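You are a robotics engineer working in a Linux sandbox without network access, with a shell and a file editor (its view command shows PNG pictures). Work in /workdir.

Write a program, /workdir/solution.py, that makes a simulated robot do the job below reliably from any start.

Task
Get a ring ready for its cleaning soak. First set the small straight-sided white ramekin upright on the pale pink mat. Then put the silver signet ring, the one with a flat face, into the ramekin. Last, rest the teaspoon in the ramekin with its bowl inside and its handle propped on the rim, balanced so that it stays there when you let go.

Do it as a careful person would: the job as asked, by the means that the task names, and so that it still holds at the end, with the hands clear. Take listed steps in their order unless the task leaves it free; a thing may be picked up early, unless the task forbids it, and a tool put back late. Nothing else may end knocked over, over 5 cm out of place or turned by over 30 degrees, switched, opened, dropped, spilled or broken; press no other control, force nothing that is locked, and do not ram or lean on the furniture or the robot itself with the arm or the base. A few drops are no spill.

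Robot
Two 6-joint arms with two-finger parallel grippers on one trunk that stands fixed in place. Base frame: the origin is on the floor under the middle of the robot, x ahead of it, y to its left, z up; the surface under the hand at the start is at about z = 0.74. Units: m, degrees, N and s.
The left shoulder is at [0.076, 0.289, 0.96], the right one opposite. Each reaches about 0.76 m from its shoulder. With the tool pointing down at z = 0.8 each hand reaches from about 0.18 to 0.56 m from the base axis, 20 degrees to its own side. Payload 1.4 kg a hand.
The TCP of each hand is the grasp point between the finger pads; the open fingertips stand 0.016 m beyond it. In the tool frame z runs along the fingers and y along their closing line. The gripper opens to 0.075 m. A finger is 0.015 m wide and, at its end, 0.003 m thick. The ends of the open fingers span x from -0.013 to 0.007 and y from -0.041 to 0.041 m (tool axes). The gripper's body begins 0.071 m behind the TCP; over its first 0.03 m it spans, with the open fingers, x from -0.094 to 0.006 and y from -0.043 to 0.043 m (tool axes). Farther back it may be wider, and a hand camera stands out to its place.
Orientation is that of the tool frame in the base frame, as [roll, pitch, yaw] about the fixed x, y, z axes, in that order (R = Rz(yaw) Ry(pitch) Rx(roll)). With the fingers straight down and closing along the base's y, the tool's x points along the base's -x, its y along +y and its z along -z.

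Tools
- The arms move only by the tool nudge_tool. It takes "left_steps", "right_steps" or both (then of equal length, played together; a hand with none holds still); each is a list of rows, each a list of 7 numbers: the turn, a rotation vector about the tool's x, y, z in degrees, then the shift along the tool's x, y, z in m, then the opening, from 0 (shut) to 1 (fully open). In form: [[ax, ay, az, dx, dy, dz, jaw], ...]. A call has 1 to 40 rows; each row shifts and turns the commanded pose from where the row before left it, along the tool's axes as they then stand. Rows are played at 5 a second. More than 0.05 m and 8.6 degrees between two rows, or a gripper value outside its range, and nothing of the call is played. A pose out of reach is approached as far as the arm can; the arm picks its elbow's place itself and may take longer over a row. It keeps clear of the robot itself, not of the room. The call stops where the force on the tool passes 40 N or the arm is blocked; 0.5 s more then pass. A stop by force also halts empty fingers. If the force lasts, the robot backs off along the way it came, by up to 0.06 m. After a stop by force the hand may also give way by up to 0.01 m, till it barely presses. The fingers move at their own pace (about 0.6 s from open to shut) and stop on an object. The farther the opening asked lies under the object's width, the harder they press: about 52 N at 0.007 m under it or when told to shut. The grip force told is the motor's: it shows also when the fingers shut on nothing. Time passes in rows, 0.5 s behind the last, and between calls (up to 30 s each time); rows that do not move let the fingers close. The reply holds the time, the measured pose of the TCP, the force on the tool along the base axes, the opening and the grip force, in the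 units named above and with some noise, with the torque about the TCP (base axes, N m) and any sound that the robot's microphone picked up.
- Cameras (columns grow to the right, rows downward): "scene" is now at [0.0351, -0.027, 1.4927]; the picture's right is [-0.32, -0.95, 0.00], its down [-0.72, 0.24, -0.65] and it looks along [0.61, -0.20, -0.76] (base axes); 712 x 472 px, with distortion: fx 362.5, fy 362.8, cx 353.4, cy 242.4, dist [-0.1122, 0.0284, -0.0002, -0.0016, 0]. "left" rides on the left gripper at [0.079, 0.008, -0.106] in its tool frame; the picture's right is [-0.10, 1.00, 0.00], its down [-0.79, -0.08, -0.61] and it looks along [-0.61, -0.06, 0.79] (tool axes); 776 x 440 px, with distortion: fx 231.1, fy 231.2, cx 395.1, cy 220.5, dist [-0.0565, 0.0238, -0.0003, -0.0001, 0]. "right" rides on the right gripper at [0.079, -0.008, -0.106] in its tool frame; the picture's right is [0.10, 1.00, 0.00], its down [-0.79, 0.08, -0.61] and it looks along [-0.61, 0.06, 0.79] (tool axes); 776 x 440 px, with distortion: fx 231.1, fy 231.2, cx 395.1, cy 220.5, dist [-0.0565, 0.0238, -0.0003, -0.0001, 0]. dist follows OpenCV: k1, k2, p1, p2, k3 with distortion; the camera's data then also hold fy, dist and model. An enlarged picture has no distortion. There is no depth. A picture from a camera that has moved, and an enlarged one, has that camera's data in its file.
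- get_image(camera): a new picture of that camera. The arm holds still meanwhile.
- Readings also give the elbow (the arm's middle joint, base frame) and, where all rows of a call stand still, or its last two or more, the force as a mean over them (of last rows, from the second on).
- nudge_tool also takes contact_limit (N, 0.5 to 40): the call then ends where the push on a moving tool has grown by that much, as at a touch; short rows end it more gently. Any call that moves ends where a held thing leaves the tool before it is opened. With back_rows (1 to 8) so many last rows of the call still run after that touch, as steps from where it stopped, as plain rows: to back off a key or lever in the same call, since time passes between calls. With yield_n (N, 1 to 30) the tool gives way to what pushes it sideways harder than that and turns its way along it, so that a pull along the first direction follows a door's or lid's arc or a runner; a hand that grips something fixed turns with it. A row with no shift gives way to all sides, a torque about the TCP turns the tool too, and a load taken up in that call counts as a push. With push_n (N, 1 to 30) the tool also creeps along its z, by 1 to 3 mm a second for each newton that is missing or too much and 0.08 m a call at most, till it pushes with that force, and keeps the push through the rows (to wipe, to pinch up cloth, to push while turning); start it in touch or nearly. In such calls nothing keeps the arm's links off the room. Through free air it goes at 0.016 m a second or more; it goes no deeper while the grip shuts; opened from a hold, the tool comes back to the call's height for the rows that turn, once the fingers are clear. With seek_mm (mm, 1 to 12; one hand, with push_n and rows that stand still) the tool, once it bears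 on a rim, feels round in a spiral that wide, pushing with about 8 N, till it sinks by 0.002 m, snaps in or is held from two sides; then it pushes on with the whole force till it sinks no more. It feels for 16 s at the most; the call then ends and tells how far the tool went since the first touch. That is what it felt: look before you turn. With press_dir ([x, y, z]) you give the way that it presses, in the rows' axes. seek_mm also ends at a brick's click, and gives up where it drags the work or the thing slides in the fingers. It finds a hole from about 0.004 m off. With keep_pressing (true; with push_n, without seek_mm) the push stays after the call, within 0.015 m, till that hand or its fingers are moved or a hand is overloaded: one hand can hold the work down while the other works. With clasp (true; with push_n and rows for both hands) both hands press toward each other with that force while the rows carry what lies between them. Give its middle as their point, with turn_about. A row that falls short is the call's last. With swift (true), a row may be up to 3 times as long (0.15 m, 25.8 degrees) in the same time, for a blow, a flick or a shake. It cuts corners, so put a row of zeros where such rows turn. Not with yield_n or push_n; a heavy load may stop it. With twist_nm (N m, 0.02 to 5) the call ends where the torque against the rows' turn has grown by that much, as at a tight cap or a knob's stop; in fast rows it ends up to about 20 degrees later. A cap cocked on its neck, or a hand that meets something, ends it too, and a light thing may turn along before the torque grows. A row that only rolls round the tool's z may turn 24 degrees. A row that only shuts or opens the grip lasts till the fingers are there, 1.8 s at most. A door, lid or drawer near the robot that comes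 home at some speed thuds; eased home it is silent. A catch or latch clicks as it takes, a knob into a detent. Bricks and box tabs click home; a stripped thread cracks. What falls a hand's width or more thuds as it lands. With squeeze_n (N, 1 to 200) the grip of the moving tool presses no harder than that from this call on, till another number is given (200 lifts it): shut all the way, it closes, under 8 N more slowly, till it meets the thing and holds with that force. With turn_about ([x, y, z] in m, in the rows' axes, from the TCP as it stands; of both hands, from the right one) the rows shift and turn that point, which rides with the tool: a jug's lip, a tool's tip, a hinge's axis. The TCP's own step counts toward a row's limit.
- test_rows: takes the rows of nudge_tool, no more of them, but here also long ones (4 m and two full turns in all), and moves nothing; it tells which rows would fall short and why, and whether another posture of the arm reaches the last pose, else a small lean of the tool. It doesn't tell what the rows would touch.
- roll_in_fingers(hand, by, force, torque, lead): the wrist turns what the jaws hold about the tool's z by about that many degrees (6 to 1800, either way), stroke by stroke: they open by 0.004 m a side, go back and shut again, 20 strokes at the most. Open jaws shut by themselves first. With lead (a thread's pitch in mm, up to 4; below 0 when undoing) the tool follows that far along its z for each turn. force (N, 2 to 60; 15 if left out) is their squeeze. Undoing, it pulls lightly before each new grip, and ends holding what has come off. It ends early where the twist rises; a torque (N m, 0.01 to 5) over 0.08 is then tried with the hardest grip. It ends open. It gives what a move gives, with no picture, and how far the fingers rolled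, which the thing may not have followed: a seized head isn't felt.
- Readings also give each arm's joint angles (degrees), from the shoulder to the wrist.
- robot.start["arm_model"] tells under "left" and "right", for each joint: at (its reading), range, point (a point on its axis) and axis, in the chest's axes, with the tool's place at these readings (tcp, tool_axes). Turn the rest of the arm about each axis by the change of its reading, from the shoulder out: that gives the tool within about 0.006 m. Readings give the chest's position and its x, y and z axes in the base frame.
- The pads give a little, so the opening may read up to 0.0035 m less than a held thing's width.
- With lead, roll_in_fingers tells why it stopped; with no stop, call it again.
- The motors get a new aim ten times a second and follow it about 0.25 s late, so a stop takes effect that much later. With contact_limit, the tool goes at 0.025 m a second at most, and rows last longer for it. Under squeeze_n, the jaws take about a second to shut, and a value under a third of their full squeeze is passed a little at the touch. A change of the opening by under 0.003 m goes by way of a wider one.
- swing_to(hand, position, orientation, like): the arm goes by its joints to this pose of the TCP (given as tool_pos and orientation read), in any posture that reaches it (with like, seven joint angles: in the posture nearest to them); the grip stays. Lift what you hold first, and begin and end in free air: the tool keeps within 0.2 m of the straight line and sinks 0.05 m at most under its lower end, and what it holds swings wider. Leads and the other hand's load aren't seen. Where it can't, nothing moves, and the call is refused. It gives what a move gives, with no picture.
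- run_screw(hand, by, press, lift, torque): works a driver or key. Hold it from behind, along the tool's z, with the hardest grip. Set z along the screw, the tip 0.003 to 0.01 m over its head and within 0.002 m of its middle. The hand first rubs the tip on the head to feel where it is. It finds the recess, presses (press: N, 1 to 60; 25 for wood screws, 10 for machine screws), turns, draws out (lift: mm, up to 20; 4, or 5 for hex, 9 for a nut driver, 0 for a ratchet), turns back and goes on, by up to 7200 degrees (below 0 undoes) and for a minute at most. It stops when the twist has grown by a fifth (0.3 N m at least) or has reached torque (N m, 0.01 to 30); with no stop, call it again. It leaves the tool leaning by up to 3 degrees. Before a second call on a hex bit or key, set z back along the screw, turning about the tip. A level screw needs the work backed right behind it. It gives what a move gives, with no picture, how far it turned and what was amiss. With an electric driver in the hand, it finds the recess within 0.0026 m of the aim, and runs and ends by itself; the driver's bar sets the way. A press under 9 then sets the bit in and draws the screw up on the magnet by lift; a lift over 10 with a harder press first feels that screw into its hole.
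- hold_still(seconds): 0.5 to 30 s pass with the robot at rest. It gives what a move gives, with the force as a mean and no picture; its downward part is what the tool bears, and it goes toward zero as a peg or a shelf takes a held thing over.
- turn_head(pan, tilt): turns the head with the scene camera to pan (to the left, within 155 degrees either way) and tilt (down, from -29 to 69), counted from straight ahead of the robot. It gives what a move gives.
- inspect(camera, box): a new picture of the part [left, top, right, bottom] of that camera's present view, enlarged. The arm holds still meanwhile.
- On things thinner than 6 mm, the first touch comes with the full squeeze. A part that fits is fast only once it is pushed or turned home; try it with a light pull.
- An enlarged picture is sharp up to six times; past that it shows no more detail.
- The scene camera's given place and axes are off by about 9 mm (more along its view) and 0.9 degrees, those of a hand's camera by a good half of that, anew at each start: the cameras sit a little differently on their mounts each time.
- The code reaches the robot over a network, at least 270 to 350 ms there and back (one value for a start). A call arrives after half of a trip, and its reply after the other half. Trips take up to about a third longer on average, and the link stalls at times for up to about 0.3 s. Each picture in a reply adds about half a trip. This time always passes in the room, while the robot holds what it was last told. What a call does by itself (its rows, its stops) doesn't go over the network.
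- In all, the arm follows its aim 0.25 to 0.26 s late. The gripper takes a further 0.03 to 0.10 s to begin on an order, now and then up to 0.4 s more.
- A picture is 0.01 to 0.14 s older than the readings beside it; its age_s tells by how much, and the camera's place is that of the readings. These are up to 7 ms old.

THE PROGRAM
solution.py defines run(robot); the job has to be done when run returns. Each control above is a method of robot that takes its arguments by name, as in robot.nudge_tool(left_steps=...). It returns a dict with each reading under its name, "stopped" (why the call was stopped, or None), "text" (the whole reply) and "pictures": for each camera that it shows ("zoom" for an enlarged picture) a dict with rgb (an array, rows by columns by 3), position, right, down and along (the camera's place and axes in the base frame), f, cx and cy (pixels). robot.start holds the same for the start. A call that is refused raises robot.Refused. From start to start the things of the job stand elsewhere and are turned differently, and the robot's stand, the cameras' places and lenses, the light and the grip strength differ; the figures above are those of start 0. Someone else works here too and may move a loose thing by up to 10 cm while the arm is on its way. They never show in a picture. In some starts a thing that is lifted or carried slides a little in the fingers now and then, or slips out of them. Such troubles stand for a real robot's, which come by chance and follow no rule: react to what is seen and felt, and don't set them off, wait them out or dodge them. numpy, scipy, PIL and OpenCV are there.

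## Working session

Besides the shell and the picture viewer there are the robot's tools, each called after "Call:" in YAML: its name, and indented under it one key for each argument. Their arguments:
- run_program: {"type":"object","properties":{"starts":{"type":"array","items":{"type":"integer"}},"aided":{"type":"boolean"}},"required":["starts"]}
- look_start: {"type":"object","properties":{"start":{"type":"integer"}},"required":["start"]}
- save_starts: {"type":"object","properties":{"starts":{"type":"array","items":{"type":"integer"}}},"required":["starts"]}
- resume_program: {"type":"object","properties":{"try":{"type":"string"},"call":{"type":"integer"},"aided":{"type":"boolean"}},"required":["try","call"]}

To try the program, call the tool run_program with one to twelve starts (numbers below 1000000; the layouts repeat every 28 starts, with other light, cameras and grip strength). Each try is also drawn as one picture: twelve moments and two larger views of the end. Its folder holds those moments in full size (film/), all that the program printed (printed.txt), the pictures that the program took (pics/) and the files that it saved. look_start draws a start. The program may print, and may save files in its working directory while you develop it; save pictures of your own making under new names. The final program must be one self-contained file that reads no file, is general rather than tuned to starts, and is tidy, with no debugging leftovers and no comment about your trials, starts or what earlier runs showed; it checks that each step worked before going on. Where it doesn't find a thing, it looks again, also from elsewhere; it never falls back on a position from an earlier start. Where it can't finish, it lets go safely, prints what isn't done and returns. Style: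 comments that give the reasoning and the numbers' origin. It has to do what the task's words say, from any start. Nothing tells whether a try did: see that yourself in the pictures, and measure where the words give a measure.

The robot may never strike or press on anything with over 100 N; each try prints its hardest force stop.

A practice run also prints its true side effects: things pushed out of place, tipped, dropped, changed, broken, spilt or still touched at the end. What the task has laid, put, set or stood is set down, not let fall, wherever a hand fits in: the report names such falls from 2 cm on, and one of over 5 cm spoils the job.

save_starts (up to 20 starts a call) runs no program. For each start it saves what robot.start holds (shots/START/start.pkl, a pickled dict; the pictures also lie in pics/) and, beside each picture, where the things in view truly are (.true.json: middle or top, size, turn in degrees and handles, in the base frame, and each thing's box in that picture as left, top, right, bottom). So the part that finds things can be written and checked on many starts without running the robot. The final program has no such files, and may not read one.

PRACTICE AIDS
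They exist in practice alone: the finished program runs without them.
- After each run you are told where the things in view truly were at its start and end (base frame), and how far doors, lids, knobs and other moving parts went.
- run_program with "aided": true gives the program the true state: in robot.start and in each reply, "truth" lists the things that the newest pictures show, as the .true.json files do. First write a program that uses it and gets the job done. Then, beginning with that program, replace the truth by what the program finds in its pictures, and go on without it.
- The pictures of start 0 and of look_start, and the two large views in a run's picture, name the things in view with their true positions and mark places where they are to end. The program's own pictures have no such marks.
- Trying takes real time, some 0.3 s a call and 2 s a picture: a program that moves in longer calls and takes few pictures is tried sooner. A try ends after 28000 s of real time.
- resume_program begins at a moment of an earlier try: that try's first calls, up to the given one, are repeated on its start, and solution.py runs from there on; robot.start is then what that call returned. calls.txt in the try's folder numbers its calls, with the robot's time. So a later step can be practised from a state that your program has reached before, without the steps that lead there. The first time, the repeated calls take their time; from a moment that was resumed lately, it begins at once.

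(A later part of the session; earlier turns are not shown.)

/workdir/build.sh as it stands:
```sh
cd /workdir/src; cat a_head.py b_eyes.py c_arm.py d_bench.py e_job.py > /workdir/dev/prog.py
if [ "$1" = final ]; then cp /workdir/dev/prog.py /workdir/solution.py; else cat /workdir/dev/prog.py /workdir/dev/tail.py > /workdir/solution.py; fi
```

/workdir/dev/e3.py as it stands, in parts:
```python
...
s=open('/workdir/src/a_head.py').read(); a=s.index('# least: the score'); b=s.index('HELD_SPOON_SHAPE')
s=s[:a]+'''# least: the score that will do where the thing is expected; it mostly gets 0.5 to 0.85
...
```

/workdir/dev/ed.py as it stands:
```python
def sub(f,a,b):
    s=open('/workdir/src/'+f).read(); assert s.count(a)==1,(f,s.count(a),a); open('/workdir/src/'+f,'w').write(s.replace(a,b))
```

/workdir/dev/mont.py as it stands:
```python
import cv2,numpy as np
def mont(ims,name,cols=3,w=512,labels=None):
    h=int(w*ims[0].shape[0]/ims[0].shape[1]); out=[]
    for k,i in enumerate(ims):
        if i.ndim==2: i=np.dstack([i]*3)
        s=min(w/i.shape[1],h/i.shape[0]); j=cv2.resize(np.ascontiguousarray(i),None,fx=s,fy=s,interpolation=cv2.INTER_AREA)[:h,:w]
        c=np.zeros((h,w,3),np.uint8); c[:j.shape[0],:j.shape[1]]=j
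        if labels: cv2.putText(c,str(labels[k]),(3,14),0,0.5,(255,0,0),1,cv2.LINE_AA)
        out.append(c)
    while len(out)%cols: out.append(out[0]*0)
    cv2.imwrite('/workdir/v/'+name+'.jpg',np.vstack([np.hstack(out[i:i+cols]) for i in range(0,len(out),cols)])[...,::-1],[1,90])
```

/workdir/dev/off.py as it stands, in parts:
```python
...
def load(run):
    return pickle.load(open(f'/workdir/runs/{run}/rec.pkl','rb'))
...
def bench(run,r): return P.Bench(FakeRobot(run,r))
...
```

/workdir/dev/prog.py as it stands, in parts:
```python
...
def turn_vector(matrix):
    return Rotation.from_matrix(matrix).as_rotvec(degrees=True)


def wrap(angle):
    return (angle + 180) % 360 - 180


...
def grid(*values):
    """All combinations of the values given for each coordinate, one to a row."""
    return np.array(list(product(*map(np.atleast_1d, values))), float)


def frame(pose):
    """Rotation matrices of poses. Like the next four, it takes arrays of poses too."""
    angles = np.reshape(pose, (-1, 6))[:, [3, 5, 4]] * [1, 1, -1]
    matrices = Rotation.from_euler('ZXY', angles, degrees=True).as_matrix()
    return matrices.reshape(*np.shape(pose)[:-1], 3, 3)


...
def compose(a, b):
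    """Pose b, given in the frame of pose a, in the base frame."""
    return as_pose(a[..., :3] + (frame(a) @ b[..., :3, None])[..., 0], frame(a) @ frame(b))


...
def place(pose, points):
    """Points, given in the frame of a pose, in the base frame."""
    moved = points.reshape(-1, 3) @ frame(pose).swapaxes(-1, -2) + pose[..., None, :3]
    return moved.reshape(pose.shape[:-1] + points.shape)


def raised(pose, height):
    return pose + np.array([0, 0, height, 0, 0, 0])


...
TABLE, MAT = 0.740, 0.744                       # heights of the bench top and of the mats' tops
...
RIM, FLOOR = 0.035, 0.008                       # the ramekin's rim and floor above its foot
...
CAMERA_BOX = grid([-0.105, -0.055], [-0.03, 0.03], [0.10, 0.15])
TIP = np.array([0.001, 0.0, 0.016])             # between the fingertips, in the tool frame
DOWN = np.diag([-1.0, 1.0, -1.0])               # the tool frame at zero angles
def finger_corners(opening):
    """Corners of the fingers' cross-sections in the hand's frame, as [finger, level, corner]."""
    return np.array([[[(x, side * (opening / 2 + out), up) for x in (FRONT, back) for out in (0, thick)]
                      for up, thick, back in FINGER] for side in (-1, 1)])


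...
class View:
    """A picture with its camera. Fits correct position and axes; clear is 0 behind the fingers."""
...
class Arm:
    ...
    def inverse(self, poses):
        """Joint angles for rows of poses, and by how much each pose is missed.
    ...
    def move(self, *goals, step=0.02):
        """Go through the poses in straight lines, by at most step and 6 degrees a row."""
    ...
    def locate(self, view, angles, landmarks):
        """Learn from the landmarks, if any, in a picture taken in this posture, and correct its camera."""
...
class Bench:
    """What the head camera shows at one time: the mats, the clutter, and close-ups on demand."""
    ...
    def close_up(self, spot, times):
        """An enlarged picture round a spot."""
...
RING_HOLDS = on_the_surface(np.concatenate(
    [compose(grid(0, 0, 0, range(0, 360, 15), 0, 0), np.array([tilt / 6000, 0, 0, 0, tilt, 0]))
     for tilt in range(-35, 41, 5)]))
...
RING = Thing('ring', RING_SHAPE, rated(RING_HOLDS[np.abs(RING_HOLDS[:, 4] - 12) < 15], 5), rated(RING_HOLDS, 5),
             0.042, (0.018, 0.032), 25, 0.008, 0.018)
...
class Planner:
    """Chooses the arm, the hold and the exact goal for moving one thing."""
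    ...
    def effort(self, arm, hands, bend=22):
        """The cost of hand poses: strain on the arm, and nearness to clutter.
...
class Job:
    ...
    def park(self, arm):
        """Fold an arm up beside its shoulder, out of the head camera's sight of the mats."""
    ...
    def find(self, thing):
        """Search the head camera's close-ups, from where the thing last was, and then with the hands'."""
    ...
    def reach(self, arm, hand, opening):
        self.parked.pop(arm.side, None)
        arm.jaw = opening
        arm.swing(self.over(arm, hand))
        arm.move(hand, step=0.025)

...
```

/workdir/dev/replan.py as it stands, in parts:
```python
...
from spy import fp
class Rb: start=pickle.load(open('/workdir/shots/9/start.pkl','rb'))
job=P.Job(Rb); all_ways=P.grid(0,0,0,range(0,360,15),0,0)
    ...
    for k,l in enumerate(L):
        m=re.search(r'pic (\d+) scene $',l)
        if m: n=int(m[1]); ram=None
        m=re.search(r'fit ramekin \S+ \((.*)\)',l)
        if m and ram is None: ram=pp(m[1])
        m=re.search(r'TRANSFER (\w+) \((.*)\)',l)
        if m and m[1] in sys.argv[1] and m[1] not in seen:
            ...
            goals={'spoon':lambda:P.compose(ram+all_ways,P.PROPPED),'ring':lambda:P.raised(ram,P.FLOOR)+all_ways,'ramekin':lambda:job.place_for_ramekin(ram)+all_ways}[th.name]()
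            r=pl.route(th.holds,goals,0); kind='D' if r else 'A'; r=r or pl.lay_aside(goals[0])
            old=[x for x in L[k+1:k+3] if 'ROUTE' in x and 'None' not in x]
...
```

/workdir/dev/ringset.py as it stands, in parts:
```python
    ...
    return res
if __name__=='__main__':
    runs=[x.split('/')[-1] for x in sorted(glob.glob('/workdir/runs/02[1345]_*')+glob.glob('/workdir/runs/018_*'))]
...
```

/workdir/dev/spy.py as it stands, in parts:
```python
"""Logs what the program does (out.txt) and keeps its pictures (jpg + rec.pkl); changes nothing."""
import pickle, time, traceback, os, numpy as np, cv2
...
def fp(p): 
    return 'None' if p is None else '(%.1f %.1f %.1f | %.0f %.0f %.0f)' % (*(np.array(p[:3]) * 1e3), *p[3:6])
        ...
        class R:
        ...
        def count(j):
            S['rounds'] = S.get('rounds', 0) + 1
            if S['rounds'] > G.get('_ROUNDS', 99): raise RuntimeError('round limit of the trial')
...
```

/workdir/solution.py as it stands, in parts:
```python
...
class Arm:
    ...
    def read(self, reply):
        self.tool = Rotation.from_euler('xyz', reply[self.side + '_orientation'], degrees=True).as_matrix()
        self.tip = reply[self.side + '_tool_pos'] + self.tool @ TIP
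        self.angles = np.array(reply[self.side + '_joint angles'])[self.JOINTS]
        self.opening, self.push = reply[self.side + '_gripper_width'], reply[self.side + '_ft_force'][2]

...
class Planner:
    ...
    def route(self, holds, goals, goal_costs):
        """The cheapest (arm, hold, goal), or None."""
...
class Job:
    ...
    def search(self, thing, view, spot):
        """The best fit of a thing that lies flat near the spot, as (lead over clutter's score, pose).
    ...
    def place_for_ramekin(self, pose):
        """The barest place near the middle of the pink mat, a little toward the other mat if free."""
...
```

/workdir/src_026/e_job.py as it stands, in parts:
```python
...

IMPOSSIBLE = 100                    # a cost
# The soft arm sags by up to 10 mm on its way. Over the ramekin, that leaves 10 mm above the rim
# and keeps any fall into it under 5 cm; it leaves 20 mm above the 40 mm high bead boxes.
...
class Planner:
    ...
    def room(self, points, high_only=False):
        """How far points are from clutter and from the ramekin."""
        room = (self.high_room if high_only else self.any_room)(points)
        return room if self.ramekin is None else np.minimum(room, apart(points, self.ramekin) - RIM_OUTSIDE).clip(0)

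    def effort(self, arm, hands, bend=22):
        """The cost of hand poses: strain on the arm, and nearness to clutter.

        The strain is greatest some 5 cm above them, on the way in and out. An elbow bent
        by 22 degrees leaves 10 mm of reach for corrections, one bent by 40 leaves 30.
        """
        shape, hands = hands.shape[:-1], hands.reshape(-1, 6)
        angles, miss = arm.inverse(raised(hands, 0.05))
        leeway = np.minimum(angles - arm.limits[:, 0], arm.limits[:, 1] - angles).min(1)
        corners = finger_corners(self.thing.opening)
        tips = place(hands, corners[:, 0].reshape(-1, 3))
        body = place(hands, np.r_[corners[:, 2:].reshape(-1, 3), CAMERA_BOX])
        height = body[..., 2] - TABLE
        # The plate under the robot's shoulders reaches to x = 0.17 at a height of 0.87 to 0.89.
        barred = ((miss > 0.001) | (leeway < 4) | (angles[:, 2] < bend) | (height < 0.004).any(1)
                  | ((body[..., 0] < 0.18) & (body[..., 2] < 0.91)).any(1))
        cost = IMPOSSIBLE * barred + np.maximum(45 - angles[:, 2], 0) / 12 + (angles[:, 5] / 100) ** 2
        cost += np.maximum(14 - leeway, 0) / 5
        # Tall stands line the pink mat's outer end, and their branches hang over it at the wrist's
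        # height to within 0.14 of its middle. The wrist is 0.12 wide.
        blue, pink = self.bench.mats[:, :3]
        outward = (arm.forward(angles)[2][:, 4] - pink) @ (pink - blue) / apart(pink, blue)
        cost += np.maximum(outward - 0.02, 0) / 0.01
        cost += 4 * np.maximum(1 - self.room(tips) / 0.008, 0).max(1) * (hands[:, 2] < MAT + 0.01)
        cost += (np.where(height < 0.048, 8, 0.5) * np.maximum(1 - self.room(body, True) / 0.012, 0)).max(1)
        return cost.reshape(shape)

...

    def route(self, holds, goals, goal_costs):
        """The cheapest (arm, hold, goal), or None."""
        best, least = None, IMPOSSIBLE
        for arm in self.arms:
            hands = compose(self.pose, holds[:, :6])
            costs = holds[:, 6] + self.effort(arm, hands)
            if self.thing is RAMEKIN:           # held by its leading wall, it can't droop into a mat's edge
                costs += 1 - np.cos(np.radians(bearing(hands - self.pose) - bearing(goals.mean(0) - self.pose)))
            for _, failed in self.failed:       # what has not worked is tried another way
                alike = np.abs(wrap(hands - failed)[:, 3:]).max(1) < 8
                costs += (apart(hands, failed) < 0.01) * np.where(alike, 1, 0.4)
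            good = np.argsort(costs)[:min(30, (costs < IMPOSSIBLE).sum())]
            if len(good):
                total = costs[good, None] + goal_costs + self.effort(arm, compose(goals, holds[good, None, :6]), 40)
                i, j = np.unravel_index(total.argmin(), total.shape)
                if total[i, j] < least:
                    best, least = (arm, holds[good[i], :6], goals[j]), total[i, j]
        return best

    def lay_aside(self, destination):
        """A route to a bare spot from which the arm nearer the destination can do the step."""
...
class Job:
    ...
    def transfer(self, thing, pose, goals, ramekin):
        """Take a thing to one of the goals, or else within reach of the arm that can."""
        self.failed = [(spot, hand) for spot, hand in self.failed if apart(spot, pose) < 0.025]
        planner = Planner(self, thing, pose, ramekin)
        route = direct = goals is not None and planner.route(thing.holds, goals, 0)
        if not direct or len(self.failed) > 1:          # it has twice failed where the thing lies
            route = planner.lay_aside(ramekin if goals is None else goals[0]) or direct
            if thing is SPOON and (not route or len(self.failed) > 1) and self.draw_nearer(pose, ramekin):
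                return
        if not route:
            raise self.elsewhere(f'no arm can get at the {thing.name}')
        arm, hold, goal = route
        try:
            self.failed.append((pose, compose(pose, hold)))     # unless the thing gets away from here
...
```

View /workdir/v/a.jpg

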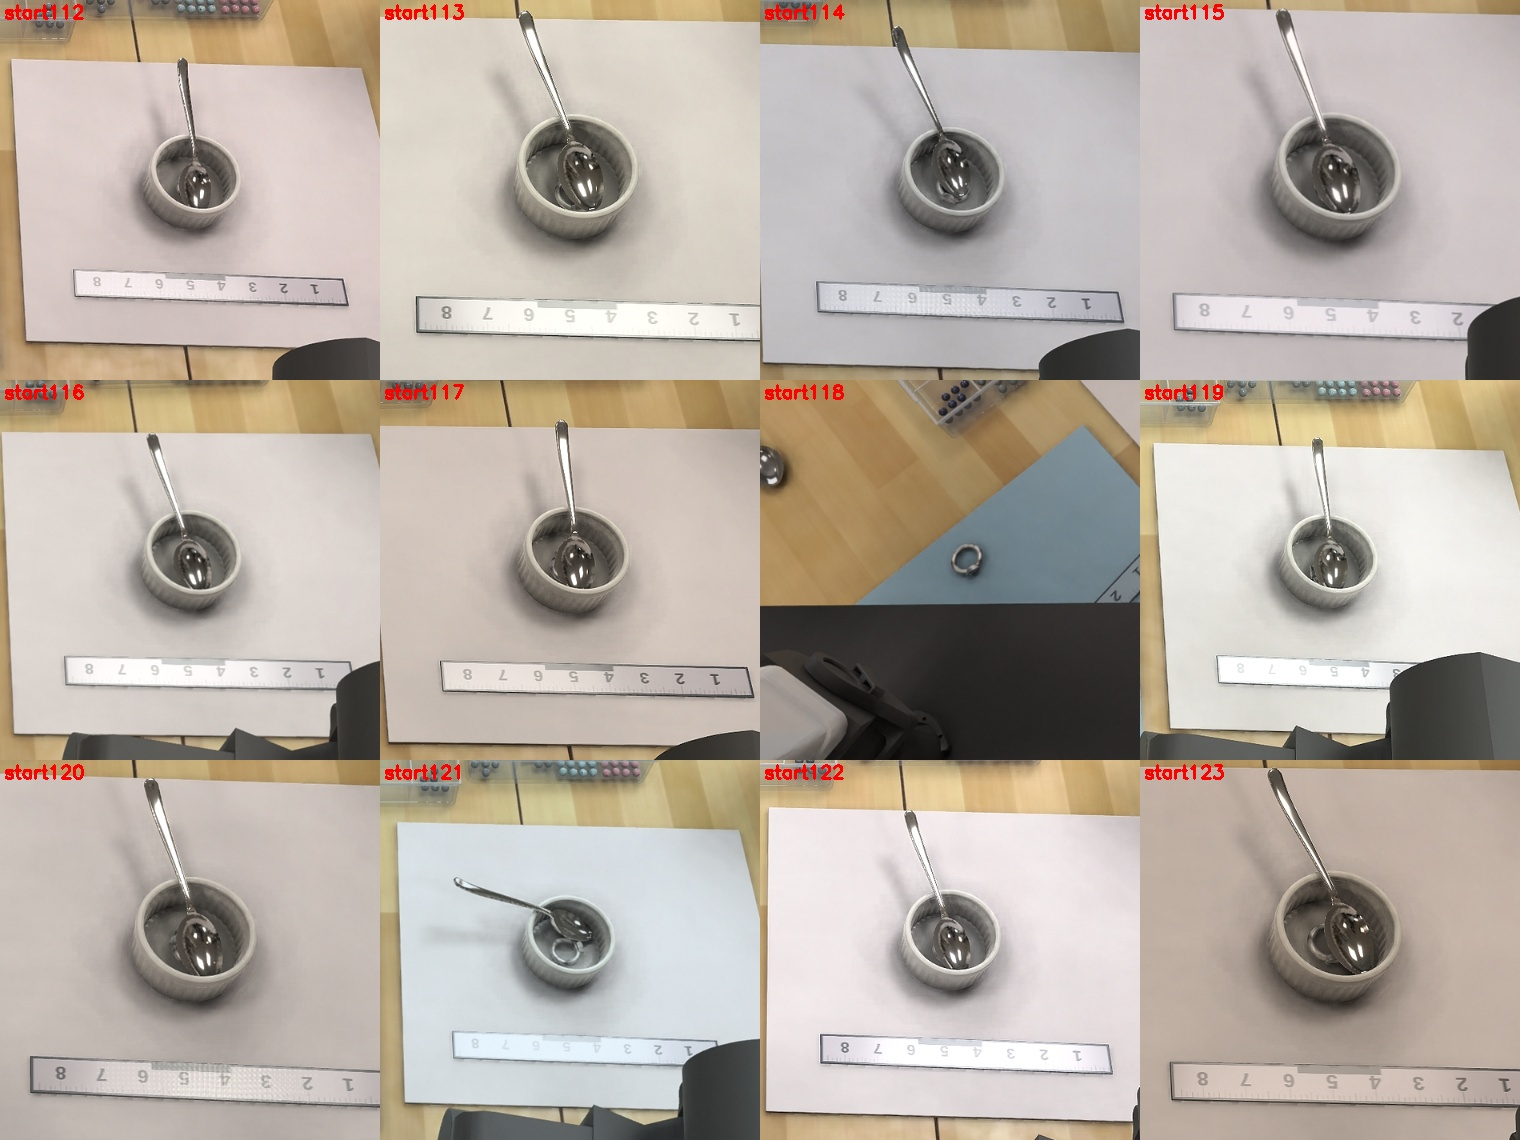

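```bash
cd /workdir; cat runs/028_start118/pics/033_scene.json | head -c 900; echo; ls runs/028_start116/pics | grep zoom.png | tr '\n' ' '; grep -h "TRANSFER ring\|ROUTE ring" runs/026_start62/out.txt runs/026_start90/out.txt runs/018_start6/out.txt; ls shots | tr '\n' ' '
```

```text
{"position": [0.0244, 0.0, 1.4761], "right": [0.0005, -1.0, 0.0], "down": [-0.8821, -0.0004, -0.471], "along": [0.471, 0.0002, -0.8821], "f": 393.4, "cx": 353.4, "cy": 242.4, "fy": 393.8, "dist": [-0.1122, 0.0284, -0.0002, -0.0016, 0], "model": "radial", "age_s": 0.108}
006_zoom.png 033_zoom.png 034_zoom.png 035_zoom.png 045_zoom.png 046_zoom.png 047_zoom.png 076_zoom.png 077_zoom.png 078_zoom.png 079_zoom.png 080_zoom.png 107_zoom.png 108_zoom.png 109_zoom.png 134_zoom.png 135_zoom.png 136_zoom.png 158_zoom.png 159_zoom.png    45 c28 TRANSFER ring (220.4 350.8 744.0 | 0 0 0)
   45 c28   ROUTE ring None
   45 c28   ROUTE ring ('left', 'hold', '(-1.5 5.6 2.9 | -75 -35 0)', 'goal', '(273.9 281.5 744.0 | 60 0 0)')
   87 c52 TRANSFER ring (270.7 280.9 744.0 | 0 0 0)
   87 c52   ROUTE ring ('left', 'hold', '(0.9 -3.2 2.1 | -75 20 0)', 'goal', '(393.6 101.1 752.0 | 45 0 0)')
   43 c27 TRANSFER ring (231.9 330.9 744.0 | 0 0 0)
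   43 c27   ROUTE ring ('left', 'hold', '(0.0 3.3 2.1 | 90 20 0)', 'goal', '(399.9 77.3 752.0 | 240 0 0)')
   44 c28 TRANSFER ring (221.0 356.5 744.0 | 0 0 0)
   44 c28   ROUTE ring None
   44 c28   ROUTE ring ('left', 'hold', '(-1.3 -4.8 2.5 | 75 -30 0)', 'goal', '(250.5 255.2 744.0 | 280 0 0)')
   81 c51 TRANSFER ring (244.1 251.2 744.0 | 0 0 0)
   81 c51   ROUTE ring ('right', 'hold', '(0.0 4.2 2.5 | 90 25 0)', 'goal', '(390.2 94.1 752.0 | 315 0 0)')
0 1 10 11 12 13 14 15 16 17 18 19 2 20 21 22 23 24 25 26 27 3 4 5 6 7 8 9 
```

Call:
save_starts:
  starts: [118]

```text
shots/118: start.pkl, pics/000_scene.true.json, pics/000_right.true.json, pics/000_left.true.json
```

```bash
cd /workdir; cat > dev/fin.py <<'E'
# offline helpers for runs of the clean build (pics/ only)
import sys,json,glob,pickle; sys.path.insert(0,'/workdir/dev')
from off import *
from spy import fp
def pic(run,n):
    f=glob.glob('/workdir/runs/%s/pics/%03d_*.json'%(run,n))[0]
    p=json.load(open(f)); p['rgb']=cv2.imread(f[:-4]+'png')[...,::-1]; return p
class Rb:
    def __init__(s,run,n,start): s.run,s.n=run,n; s.start=pickle.load(open('/workdir/shots/%s/start.pkl'%start,'rb'))
    def get_image(s,camera): return {'pictures':{'scene':pic(s.run,s.n)}}
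    def inspect(s,camera,box): s.n+=1; return {'pictures':{'zoom':pic(s.run,s.n)}}
all_ways=P.grid(0,0,0,range(0,360,15),0,0)
E
cat > dev/t118.py <<'E'
from fin import *
rb=Rb('028_start118',33,118); job=P.Job(rb); job.bench=b=P.Bench(rb)
for arm in job.arms: arm.locate(P.View(rb.start['pictures'][arm.side]),arm.zero,b.landmarks); print(arm.side,arm.errors,arm.located, arm.limits.tolist())
job.last_seen['ramekin']=np.r_[0.39,0.08,P.MAT,0,0,0]
ram=job.find(P.RAMEKIN); b.close_up(ram,4); ring=job.find(P.RING); print(fp(ram),fp(ring))
pl=P.Planner(job,P.RING,ring,ram)
for arm in job.arms:
    H=P.RING.fetch_holds; hands=P.compose(ring,H[:,:6])
    for up in (0,0.05):
        ang,miss=arm.inverse(P.raised(hands,up)); lee=np.minimum(ang-arm.limits[:,0],arm.limits[:,1]-ang)
        body=P.place(hands,np.r_[P.finger_corners(0.042)[:,2:].reshape(-1,3),P.CAMERA_BOX]); pl8=((body[...,0]<0.18)&(body[...,2]<0.91)).any(1)
        ok=(miss<0.001)&(lee.min(1)>4)&(ang[:,2]>22)
        print(arm.side,up,'ik ok',ok.sum(),'plate ok',(~pl8).sum(),'both',(ok&~pl8).sum())
        if arm.side=='left':
            for i in np.argsort(-(lee.min(1)-1e4*miss-100*pl8))[:6]: print('   ',fp(hands[i]),ang[i].round(0),lee[i].min().round(1),lee[i].argmin(),miss[i].round(4))
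    print(np.sort(pl.effort(arm,hands))[:5])
E
cd dev; python3 t118.py
```

```text
left [ 0.1536  0.215   0.2359  2.3779  2.689  -0.2589 -0.0014 -0.0009 -0.0008] True [[-148.0, 173.0], [-88.0, 118.0], [2.0, 175.0], [-88.0, 88.0], [2.0, 178.0], [-118.0, 118.0]]
right [-0.6164  0.0308  0.0467  0.8107 -0.975   2.5926 -0.0058  0.0013  0.    ] True [[-148.0, 173.0], [-88.0, 118.0], [2.0, 175.0], [-88.0, 88.0], [2.0, 178.0], [-118.0, 118.0]]
(380.4 85.4 744.0 | 0 0 0) (211.0 338.0 744.0 | 0 0 0)
left 0 ik ok 223 plate ok 1 both 0
    (207.0 336.9 746.1 | 15 -25 0) [-15.  35. 127.  40.  87.   1.] 47.7 2 0.0
    (206.9 338.0 746.1 | -0 -25 0) [ -8.  35. 128.  39.  91.  -7.] 47.1 2 0.0
    (207.4 335.9 746.1 | 30 -25 0) [-21.  34. 128.  39.  83.   9.] 46.9 2 0.0
    (206.7 340.5 746.5 | -30 -30 0) [  5.  37. 129.  39.  99. -22.] 46.1 2 0.0
    (208.5 333.7 746.5 | 60 -30 0) [-35.  36. 129.  39.  75.  23.] 45.8 2 0.0
    (207.5 334.5 746.5 | 45 -30 0) [-28.  38. 126.  42.  79.  15.] 45.7 3 0.0
left 0.05 ik ok 246 plate ok 1 both 0
    (207.8 338.9 745.7 | -15 -20 0) [ -3.  19. 133.  45.  93. -17.] 42.5 2 0.0
    (208.7 335.6 745.7 | 45 -20 0) [-26.  19. 133.  45.  81.  18.] 42.3 2 0.0
    (208.2 336.3 745.7 | 30 -20 0) [-21.  20. 131.  46.  84.   9.] 41.9 3 0.0
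    (209.0 334.4 746.1 | 60 -25 0) [-33.  21. 132.  46.  76.  25.] 41.8 3 0.0
    (207.7 338.0 745.7 | -0 -20 0) [ -9.  20. 131.  46.  90.  -8.] 41.8 3 0.0
    (209.7 333.2 746.5 | 75 -30 0) [-41.  23. 133.  46.  71.  31.] 41.7 2 0.0
[100.     100.     100.     100.0001 100.0001]
right 0 ik ok 1 plate ok 1 both 0
right 0.05 ik ok 0 plate ok 1 both 0
[101.2573 101.2634 101.3036 101.3501 101.4254]
```

```bash
cd /workdir; cp solution.py final_027.py; cat dev/prog.py > solution.py; cat >> solution.py <<'E'


def run(robot):
    job = Job(robot); arm = job.arms[0]
    for a in job.arms: job.park(a)
    for heading, tilt in [(75, -30), (-75, -35), (60, -35), (90, 20), (0, -35), (45, -35)]:
        hold = RING_HOLDS[(np.abs(wrap(RING_HOLDS[:, 3] - heading)) < 1) & (np.abs(RING_HOLDS[:, 4] - tilt) < 1)][0]
        start = raised(compose(np.r_[0.30, 0.336, MAT, 0, 0, 0], hold), 0.06)
        job.reach(arm, start, 0.075)
        for up, jaw in ((0.0, 0.56), (0.055, 1.0)):
            tip, tool = arm.aim
            rows = []
            xs = np.arange(0.27, 0.15, -0.005)
            for x in xs:
                hand = raised(compose(np.r_[x, 0.336, MAT, 0, 0, 0], hold), up)
                t2, r2 = hand[:3], frame(hand) @ DOWN
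                rows.append(np.r_[turn_vector(tool.T @ r2), (t2 - r2 @ TIP - tip + tool @ TIP) @ tool, jaw].tolist())
                tip, tool = t2, r2
            r = robot.test_rows(left_steps=rows)
            body = place(compose(np.r_[0.27, 0.336, MAT, 0, 0, 0], hold), np.r_[finger_corners(0.042)[:, 2:].reshape(-1, 3), CAMERA_BOX])
            print(heading, tilt, up, 'body reaches back', round(0.27 - body[:, 0].min(), 3), '|', r['text'][:330].replace('\n', ' '))
        job.park(arm)
E
```

```text
(no output)
```

Call:
run_program:
  starts: [118]
  aided: true

```text
start 118: the program ran to its end; ended at 77 s after 38 calls; force stops 0; side effects: none; picture: runs/030_start118/film.png
truly, at the start (base frame, m): bead dish middle [0.219, 0.201, 0.763], turned 152.0 degrees; pink bead mat middle [0.414, 0.064, 0.742], turned 133.0 degrees; silver signet ring middle [0.224, 0.336, 0.748], turned -143.0 degrees; bead spoon middle [0.342, 0.564, 0.747], turned -137.0 degrees; short ruler middle [0.344, 0.01, 0.745], turned 133.0 degrees; blue bead mat middle [0.134, 0.301, 0.742], turned 134.0 degrees; long ruler middle [0.107, 0.275, 0.745], turned 140.0 degrees; silver loop earring middle [0.537, -0.038, 1.122], turned 135.0 degrees; far bead box lid middle [0.487, 0.402, 0.778], turned to -0.0 degrees (shut 0.0, open 115.0); silver disc earring middle [0.55, -0.099, 1.134], turned 135.0 degrees; far bead box middle [0.487, 0.403, 0.758], turned 135.0 degrees; wire script pendant middle [0.564, -0.117, 1.108], turned 135.0 degrees; beaded tassel earring middle [0.567, -0.155, 0.832], turned 135.0 degrees; purple bracelet middle [0.166, 0.654, 0.852], turned 135.0 degrees; branch earring stand middle [0.543, -0.145, 0.966], turned 135.0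 degrees; rear top drawer middle [0.478, -0.016, 0.609], slid to 0.0 (shut 0.0, open 0.305)
truly, at the end (base frame, m): bead dish middle [0.219, 0.201, 0.763], turned 152.0 degrees; pink bead mat middle [0.414, 0.064, 0.742], turned 133.0 degrees; silver signet ring middle [0.224, 0.336, 0.748], turned -143.0 degrees; bead spoon middle [0.342, 0.564, 0.747], turned -137.0 degrees; blue bead mat middle [0.134, 0.301, 0.742], turned 134.0 degrees; long ruler middle [0.107, 0.275, 0.745], turned 140.0 degrees; purple bracelet middle [0.166, 0.654, 0.852], turned 135.0 degrees; bracelet arm middle [0.184, 0.636, 0.81], turned 135.0 degrees; teal jar cap middle [0.035, 0.742, 0.809], turned 135.0 degrees; short ruler middle [0.344, 0.01, 0.745], turned 133.0 degrees; teal bead jar middle [0.035, 0.742, 0.776], turned 135.0 degrees; far bead box lid middle [0.487, 0.402, 0.778], turned to -0.0 degrees (shut 0.0, open 115.0); far bead box middle [0.487, 0.403, 0.758], turned 135.0 degrees; measuring jug middle [-0.127, 0.707, 0.812], turned 75.0 degrees
truly, parts that move: far bead box lid turns from 0 (shut) to 115 (open) degrees: -0 at the start, -0 to -0 on the way, -0 at the end; rear top drawer slides from 0 (shut) to 305 (open) mm: 0 at the start, 0 to 0 on the way, 0 at the end; near bead box lid turns from 0 (shut) to 115 (open) degrees: -0 at the start, -0 to -0 on the way, -0 at the end
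5 -30 0.055 body reaches back 0.041 | left hand would fall short: row 13, 14, 15, 16, 17, 18, 19, 20, 21, 22, 23, 24, 25 (row 13: the arm would meet the robot's body; short by 0.005 m and 0.0 degrees; no clear posture reaches the last pose from here)
-75 -35 0.0 body reaches back 0.039 | left hand would fall short: row 13, 14, 15, 16, 17, 18, 19, 20, 21, 22, 23, 24, 25 (row 13: the arm would meet the robot's body; short by 0.006 m and 0.0 degrees; no clear posture reaches the last pose from here)
-75 -35 0.055 body reaches back 0.039 | left hand would fall short: row 13, 14, 15, 16, 17, 18, 19, 20, 21, 22, 23, 24, 25 (row 13: the arm would meet the robot's body; short by 0.005 m and 0.0 degrees; no clear posture reaches the last pose from here)
60 -35 0.0 body reaches back 0.043 | left hand would fall short: row 16, 17, 18, 19, 20, 21, 22, 23, 24, 25 (row 16: the arm would meet the robot's body; short by 0.008 m and 0.0 degrees; no clear posture reaches the last pose from here)
60 -35 0.055 body reaches back 0.043 | left hand would fall short: row 15, 16, 17, 18, 19, 20, 21, 22, 23, 24, 25 (row 15: the arm would meet the robot's body; short by 0.004 m and 0.0 degrees; no clear posture reaches the last pose from here)
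90 20 0.0 body reaches back 0.051 | left hand would fall short: row 11, 12, 13, 14, 15, 16, 17, 18, 19, 20, 21, 22, 23, 24, 25 (row 11: the arm would meet the robot's body; short by 0.008 m and 0.0 degrees; no clear posture reaches the last pose from here)
90 20 0.055 body reaches back 0.051 | left hand would fall short: row 11, 12, 13, 14, 15, 16, 17, 18, 19, 20, 21, 22, 23, 24, 25 (row 11: the arm would meet the robot's body; short by 0.004 m and 0.0 degrees; no clear posture reaches the last pose from here)
0 -35 0.0 body reaches back 0.034 | every row is in reach
0 -35 0.055 body reaches back 0.034 | left hand would fall short: row 21, 22, 23, 24, 25 (row 21: the arm would meet the robot's body; short by 0.005 m and 0.0 degrees; no clear posture reaches the last pose from here)
45 -35 0.0 body reaches back 0.046 | left hand would fall short: row 18, 19, 20, 21, 22, 23, 24, 25 (row 18: the arm would meet the robot's body; short by 0.004 m and 0.0 degrees; no clear posture reaches the last pose from here)
45 -35 0.055 body reaches back 0.046 | left hand would fall short: row 16, 17, 18, 19, 20, 21, 22, 23, 24, 25 (row 16: the arm would meet the robot's body; short by 0.005 m and 0.0 degrees; no clear posture reaches the last pose from here)
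```

```bash
cd /workdir; cp final_027.py solution.py; cat > dev/costs.py <<'E'
# cost of the direct route for every logged TRANSFER
import sys,re,glob; sys.path.insert(0,'/workdir/dev'); sys.path.insert(0,'/workdir')
from off import *
from spy import fp
from multiprocessing import Pool
class Rb: start=pickle.load(open('/workdir/shots/9/start.pkl','rb'))
all_ways=P.grid(0,0,0,range(0,360,15),0,0)
def pp(s):
    v=[float(x) for x in s.replace('|',' ').split()]; return np.r_[np.array(v[:3])/1e3,v[3:]]
def one(run):
    job=P.Job(Rb); out=[]
    run=run.split('/')[-1]; R=load(run); L=open('/workdir/runs/'+run+'/out.txt').read().split('\n'); ram=None
    for k,l in enumerate(L):
        m=re.search(r'pic (\d+) scene $',l)
        if m: n=int(m[1]); ram=None
        m=re.search(r'fit ramekin \S+ \((.*)\)',l)
        if m and ram is None: ram=pp(m[1])
        m=re.search(r'TRANSFER (\w+) \((.*)\)',l)
        if m:
            job.bench=bench(run,R[n]); th=getattr(P,m[1].upper()); pose=pp(m[2]); pl=P.Planner(job,th,pose,ram)
            goals={'spoon':lambda:P.compose(ram+all_ways,P.PROPPED),'ring':lambda:P.raised(ram,P.FLOOR)+all_ways,'ramekin':lambda:job.place_for_ramekin(ram)+all_ways}[th.name]()
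            r=pl.route(th.holds,goals,0)
            if r:
                arm,hold,goal=r; h=th.holds[np.abs(th.holds[:,:6]-hold).sum(1).argmin(),6]
                a=pl.effort(arm,P.compose(pose,hold)[None])[0]; b=pl.effort(arm,P.compose(goal,hold)[None],40)[0]
                out.append((h+a+b,run,th.name,arm.side,round(h,1),round(a,1),round(b,1),fp(P.compose(pose,hold))))
    return out
if __name__=='__main__':
    res=sum(Pool(4).map(one,sys.argv[1:]),[]); res.sort(reverse=True)
    print(len(res),np.percentile([r[0] for r in res],[25,50,75,90]))
    for r in res[:16]: print('%.1f'%r[0],*r[1:])
E
nproc; time python3 dev/costs.py runs/023_* runs/024_* runs/025_* runs/026_*
```

```text
2
137 [0.4357 1.3226 9.0072 9.8372]
13.7 024_start25 ring right 1.3 4.4 8.0 (415.2 -284.6 746.5 | -75 25 0)
13.2 025_start34 ring right 1.3 3.9 8.0 (403.4 -57.6 746.5 | -30 25 0)
12.3 026_start73 ring right 0.3 0.0 12.0 (381.6 80.3 745.0 | 45 10 0)
12.3 024_start25 ring right 0.0 0.3 12.0 (442.2 -89.9 744.5 | 15 5 0)
12.0 024_start25 ring right 0.0 0.0 12.0 (388.6 -79.1 744.5 | 45 5 0)
12.0 023_start4 ring right 0.0 0.0 12.0 (409.8 -5.8 744.5 | 45 5 0)
12.0 023_start1 ring right 0.0 0.0 12.0 (384.0 37.8 744.5 | 45 5 0)
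12.0 024_start1 ring right 0.0 0.0 12.0 (385.3 36.6 744.5 | 45 5 0)
12.0 025_start45 ring right 0.0 0.0 12.0 (367.1 70.0 744.5 | 45 5 0)
11.0 024_start25 ring right 1.3 1.6 8.0 (382.7 198.3 746.5 | 60 25 0)
10.9 026_start82 ring right 1.3 1.6 8.0 (466.4 128.4 746.5 | 30 25 0)
10.6 025_start25 ring right 1.3 1.3 8.0 (381.7 196.0 746.5 | 60 25 0)
10.4 026_start56 ring right 1.3 1.1 8.0 (436.7 147.9 746.5 | 45 25 0)
10.0 024_start25 ring right 1.0 1.0 8.0 (387.7 -38.6 745.3 | 45 20 0)
9.7 026_start90 ring left 1.0 0.7 8.0 (231.9 334.2 746.1 | 90 20 0)
9.7 025_start54 ring right 1.3 0.4 8.0 (459.6 123.1 746.5 | 45 25 0)
real	1m34.922s
user	3m2.858s
sys	0m4.315s
```

```bash
cd /workdir; cat > dev/ringstat.py <<'E'
import sys,re,collections
S=collections.defaultdict(list)
for run in sys.argv[1:]:
    try: L=open(run+'/out.txt').read()
    except: continue
    for blk in L.split('TRANSFER ')[1:]:
        if not blk.startswith('ring'): continue
        blk=blk.split('BENCH')[0]
        m=[x for x in re.findall(r"ROUTE ring \('(\w+)', 'hold', '\(.*?\| (\S+) (\S+) ",blk)]
        if not m: continue
        tilt=int(m[-1][2]); sb=re.search(r'SETBACK in (\w+) (.*)',blk)
        o='ok' if not sb else 'moved' if 'not where' in sb[2] else 'miss' if sb[1]=='pick_up' else 'slip'
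        if o!='moved': S[tilt].append(o if o=='ok' else o+':'+run.split('/')[-1].replace('_start','/'))
for t in sorted(S): print(t,S[t].count('ok'),[x for x in S[t] if x!='ok'])
E
python3 dev/ringstat.py runs/019_* runs/02[0-6]_*
```

```text
-35 1 []
5 9 []
20 33 ['miss:021/3', 'slip:021/3', 'slip:024/25', 'slip:025/34']
25 4 ['slip:024/25', 'slip:025/28', 'slip:025/34', 'miss:026/80']
```

```bash
cd /workdir/dev; cat > e30.py <<'E'
from ed import sub
sub('e_job.py', """        # The plate under the robot's shoulders reaches to x = 0.17 at a height of 0.87 to 0.89.
        barred = ((miss > 0.001) | (leeway < 4) | (angles[:, 2] < bend) | (height < 0.004).any(1)
                  | ((body[..., 0] < 0.18) & (body[..., 2] < 0.91)).any(1))
        cost = IMPOSSIBLE * barred + np.maximum(45 - angles[:, 2], 0) / 12 + (angles[:, 5] / 100) ** 2
        cost += np.maximum(14 - leeway, 0) / 5
""", """        barred = (miss > 0.001) | (leeway < 4) | (angles[:, 2] < bend) | (height < 0.004).any(1)
        cost = IMPOSSIBLE * barred + np.maximum(45 - angles[:, 2], 0) / 12 + (angles[:, 5] / 100) ** 2
        cost += np.maximum(14 - leeway, 0) / 5
        # The plate under the robot's shoulders reaches to x = 0.17 at a height of 0.87 to 0.89.
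        # The head camera may misplace the bench by 15 mm, so the cost rises over that span either side.
        cost += IMPOSSIBLE * ((0.185 - body[..., 0]) / 0.03 * (body[..., 2] < 0.91)).max(1).clip(0)
""")
sub('e_job.py', """        cost += 4 * np.maximum(1 - self.room(tips) / 0.008, 0).max(1) * (hands[:, 2] < MAT + 0.01)
        cost += (np.where""", """        # Fingertips that go right down want 8 mm of room. The hand wants 12 mm from the 40 mm high boxes.
        cost += 4 * np.maximum(1 - self.room(tips) / 0.008, 0).max(1) * (hands[:, 2] < MAT + FLOOR)
        cost += (np.where""")
sub('e_job.py', """    def route(self, holds, goals, goal_costs):
        \"\"\"The cheapest (arm, hold, goal), or None.\"\"\"
        best, least = None, IMPOSSIBLE
""", """    def route(self, holds, goals, goal_costs, limit=IMPOSSIBLE):
        \"\"\"The cheapest (arm, hold, goal), or None if all cost more than the limit.\"\"\"
        best, least = None, limit
""")
sub('e_job.py', """planner.route(thing.holds, goals, 0)
""", """planner.route(thing.holds, goals, 0, RISKY)
""")
sub('e_job.py', """IMPOSSIBLE = 100                    # a cost
""", """# Costs. An ordinary move costs under 15; rather than make a risky one, a thing is laid aside first.
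RISKY, IMPOSSIBLE = 35, 100
""")
E
python3 e30.py; cd ..; bash build.sh; grep -n "route" dev/spy.py; cat >> dev/t118.py <<'E'
for x in (0.245,0.231,0.22,0.211,0.20,0.19,0.18):
    ring[0]=x; pl=P.Planner(job,P.RING,ring,ram); goals=P.raised(ram,P.FLOOR)+all_ways
    r=pl.route(P.RING.holds,goals,0,P.RISKY); k='D' if r else 'A'; r=r or pl.lay_aside(goals[0])
    print(x,k,r and (r[0].side,fp(r[1]),fp(r[2])))
E
cd dev; python3 t118.py | tail -7; cd ..; python3 dev/replan.py "ring" runs/026_*
```

```text
74:        hook('Planner', 'route', lambda r, p, *a: log('  ROUTE', p.thing.name, 'None' if r is None else (r[0].side, 'hold', fp(r[1]), 'goal', fp(r[2]))))
0.245 D ('left', '(-0.0 -1.7 1.0 | -90 10 0)', '(380.4 85.4 752.0 | 120 0 0)')
0.231 D ('left', '(-0.0 -1.7 1.0 | -90 10 0)', '(380.4 85.4 752.0 | 120 0 0)')
0.22 A ('left', '(-5.8 0.0 2.9 | -0 -35 0)', '(240.4 245.4 744.0 | 280 0 0)')
0.211 A ('left', '(-5.8 0.0 2.9 | -0 -35 0)', '(240.4 245.4 744.0 | 280 0 0)')
0.2 A ('left', '(-5.8 0.0 2.9 | -0 -35 0)', '(240.4 245.4 744.0 | 280 0 0)')
0.19 A None
0.18 A None
start56  ring D right 2 2 2 | 45 25 0 442 -280 752 | 315 0 0      was right  3 2 2 | 30 25 0  442 -280 752 | 330 0 0
start57  ring A left 0 -0 0 | -15 5 0 411 37 744 | 0 0 0         
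start61  ring D right 2 2 2 | 45 20 0 446 -260 752 | 315 0 0     
start62  ring D left 0 0 0 | 90 5 0 393 101 752 | 300 0 0         was left  -1 5 2 | -75 -35 0  273 281 744 | 60 0 0
start65  ring D right 0 1 1 | 90 10 0 390 -230 752 | 285 0 0      was right  0 3 2 | 90 20 0  390 -230 752 | 285 0 0
start71  ring D right 2 2 2 | 45 20 0 403 -231 752 | 330 0 0     
start73  ring D right 1 1 1 | 45 10 0 390 -270 752 | 315 0 0      was right  0 0 0 | 15 5 0  390 -270 752 | 345 0 0
start76  ring D right 1 1 1 | 45 15 0 377 -177 752 | 330 0 0      was right  2 2 2 | 45 20 0  377 -177 752 | 330 0 0
start77  ring D right 2 2 2 | 45 20 0 439 -235 752 | 330 0 0      was right  2 1 2 | 30 20 0  439 -235 752 | 345 0 0
start80  ring D right 1 2 2 | 60 20 0 384 -187 752 | 315 0 0      was right  2 2 2 | 45 25 0  384 -187 752 | 330 0 0
start82  ring D right 3 2 2 | 30 25 0 383 -181 752 | 345 0 0      was right  2 2 2 | 45 25 0  383 -181 752 | 345 0 0
start90  ring D left 0 0 0 | 90 5 0 399 77 752 | 300 0 0          was left  0 3 2 | 90 20 0  399 77 752 | 240 0 0
```

```bash
cd /workdir/dev; cat > e31.py <<'E'
from ed import sub
sub('e_job.py', """by 15 mm, so the cost rises over that span either side.
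        cost += IMPOSSIBLE * ((0.185 - body[..., 0]) / 0.03 *""", """by up to 0.02, so the cost rises over that span either side.
        cost += IMPOSSIBLE * ((0.19 - body[..., 0]) / 0.04 *""")
sub('e_job.py', "RISKY, IMPOSSIBLE = 35, 100", "RISKY, IMPOSSIBLE = 25, 100")
E
python3 e31.py; cd ..; bash build.sh; sed -i 's/r=pl.route(th.holds,goals,0);/r=pl.route(th.holds,goals,0,P.RISKY);/' dev/replan.py; (cd dev; python3 t118.py | tail -7); cat dev/prog.py > solution.py; cat >> solution.py <<'E'


def run(robot):
    job = Job(robot); arm = job.arms[0]
    for a in job.arms: job.park(a)
    nudge = robot.nudge_tool
    class Tell:
        def __getattr__(self, name): return getattr(robot, name)
        def nudge_tool(self, **k):
            r = nudge(**k); print(r['stopped'], '|', r['text'][:260].replace('\n', ' ')); return r
    job.reach(arm, np.r_[0.26, 0.336, 0.80, 90, 20, 0], 0.075)
    arm.robot = Tell()
    try:
        arm.move(np.r_[0.205, 0.336, 0.80, 90, 20, 0], step=0.01)
    except Setback as e:
        print(e)
    print(arm.pose)
    arm.move(np.r_[0.26, 0.336, 0.80, 90, 20, 0], step=0.01)
    print(arm.pose)
E
```

```text
0.245 D ('left', '(-0.0 -1.7 1.0 | -90 10 0)', '(380.4 85.4 752.0 | 120 0 0)')
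0.231 A ('left', '(-1.3 -4.8 2.5 | 75 -30 0)', '(260.4 245.4 744.0 | 280 0 0)')
0.22 A ('left', '(-5.8 0.0 2.9 | -0 -35 0)', '(260.4 245.4 744.0 | 280 0 0)')
0.211 A ('left', '(-5.8 0.0 2.9 | -0 -35 0)', '(260.4 245.4 744.0 | 280 0 0)')
0.2 A ('left', '(-5.8 0.0 2.9 | -0 -35 0)', '(260.4 245.4 744.0 | 280 0 0)')
0.19 A ('left', '(-5.8 0.0 2.9 | -0 -35 0)', '(260.4 245.4 744.0 | 280 0 0)')
0.18 A None
```

Call:
run_program:
  starts: [118]
  aided: true

```text
start 118: the program ran to its end; ended at 16 s after 6 calls; force stops 0; side effects: none; picture: runs/031_start118/film.png
truly, at the start (base frame, m): bead dish middle [0.219, 0.201, 0.763], turned 152.0 degrees; pink bead mat middle [0.414, 0.064, 0.742], turned 133.0 degrees; silver signet ring middle [0.224, 0.336, 0.748], turned -143.0 degrees; bead spoon middle [0.342, 0.564, 0.747], turned -137.0 degrees; short ruler middle [0.344, 0.01, 0.745], turned 133.0 degrees; blue bead mat middle [0.134, 0.301, 0.742], turned 134.0 degrees; long ruler middle [0.107, 0.275, 0.745], turned 140.0 degrees; silver loop earring middle [0.537, -0.038, 1.122], turned 135.0 degrees; far bead box lid middle [0.487, 0.402, 0.778], turned to -0.0 degrees (shut 0.0, open 115.0); silver disc earring middle [0.55, -0.099, 1.134], turned 135.0 degrees; far bead box middle [0.487, 0.403, 0.758], turned 135.0 degrees; wire script pendant middle [0.564, -0.117, 1.108], turned 135.0 degrees; beaded tassel earring middle [0.567, -0.155, 0.832], turned 135.0 degrees; purple bracelet middle [0.166, 0.654, 0.852], turned 135.0 degrees; branch earring stand middle [0.543, -0.145, 0.966], turned 135.0 degrees; rear top drawer middle [0.478, -0.016, 0.609], slid to 0.0 (shut 0.0, open 0.305)
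truly, at the end (base frame, m): bead dish middle [0.219, 0.201, 0.763], turned 152.0 degrees; pink bead mat middle [0.414, 0.064, 0.742], turned 133.0 degrees; silver signet ring middle [0.224, 0.336, 0.748], turned -143.0 degrees; bead spoon middle [0.342, 0.564, 0.747], turned -137.0 degrees; blue bead mat middle [0.134, 0.301, 0.742], turned 134.0 degrees; long ruler middle [0.107, 0.275, 0.745], turned 140.0 degrees; far bead box lid middle [0.487, 0.402, 0.778], turned to -0.0 degrees (shut 0.0, open 115.0); far bead box middle [0.487, 0.403, 0.758], turned 135.0 degrees; bracelet arm middle [0.184, 0.636, 0.81], turned 135.0 degrees; purple bracelet middle [0.166, 0.654, 0.852], turned 135.0 degrees; short ruler middle [0.344, 0.01, 0.745], turned 133.0 degrees; near bead box lid middle [0.64, 0.289, 0.778], turned to -0.0 degrees (shut 0.0, open 115.0); near bead box middle [0.64, 0.29, 0.758], turned 135.0 degrees
truly, parts that move: far bead box lid turns from 0 (shut) to 115 (open) degrees: -0 at the start, -0 to -0 on the way, -0 at the end; rear top drawer slides from 0 (shut) to 305 (open) mm: 0 at the start, 0 to 0 on the way, 0 at the end; near bead box lid turns from 0 (shut) to 115 (open) degrees: -0 at the start, -0 to -0 on the way, -0 at the end
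None | time: 14.0 left_tool_pos: [0.2264, 0.3312, 0.8151] left_orientation: [-179.9, 19.8, -89.9] left_ft_force: [3.6, -1.8, -2.0] left_ft_torque: [-0.05, -0.05, 0.03] left_gripper_width: 0.0748 left_grip_force: 0.0 left_joint angles: [-5.5, -11.4, 0.0, 154.0, 35.3, 
the left arm stopped (out of reach)
[ 0.22642011  0.33567896  0.79970719 90.06612618 19.80002781 -0.09408807]
None | time: 15.6 left_tool_pos: [0.259, 0.3326, 0.8147] left_orientation: [-180.0, 20.1, -90.1] left_ft_force: [-2.8, 0.3, 1.1] left_ft_torque: [-0.07, 0.02, -0.04] left_gripper_width: 0.0748 left_grip_force: 0.0 left_joint angles: [-4.8, -3.2, 0.0, 147.4, 34.0, 110
[ 0.25900796  0.33715945  0.79933083 89.9        20.1         0.        ]
```

```bash
cd /workdir; bash build.sh
```

```text
(no output)
```

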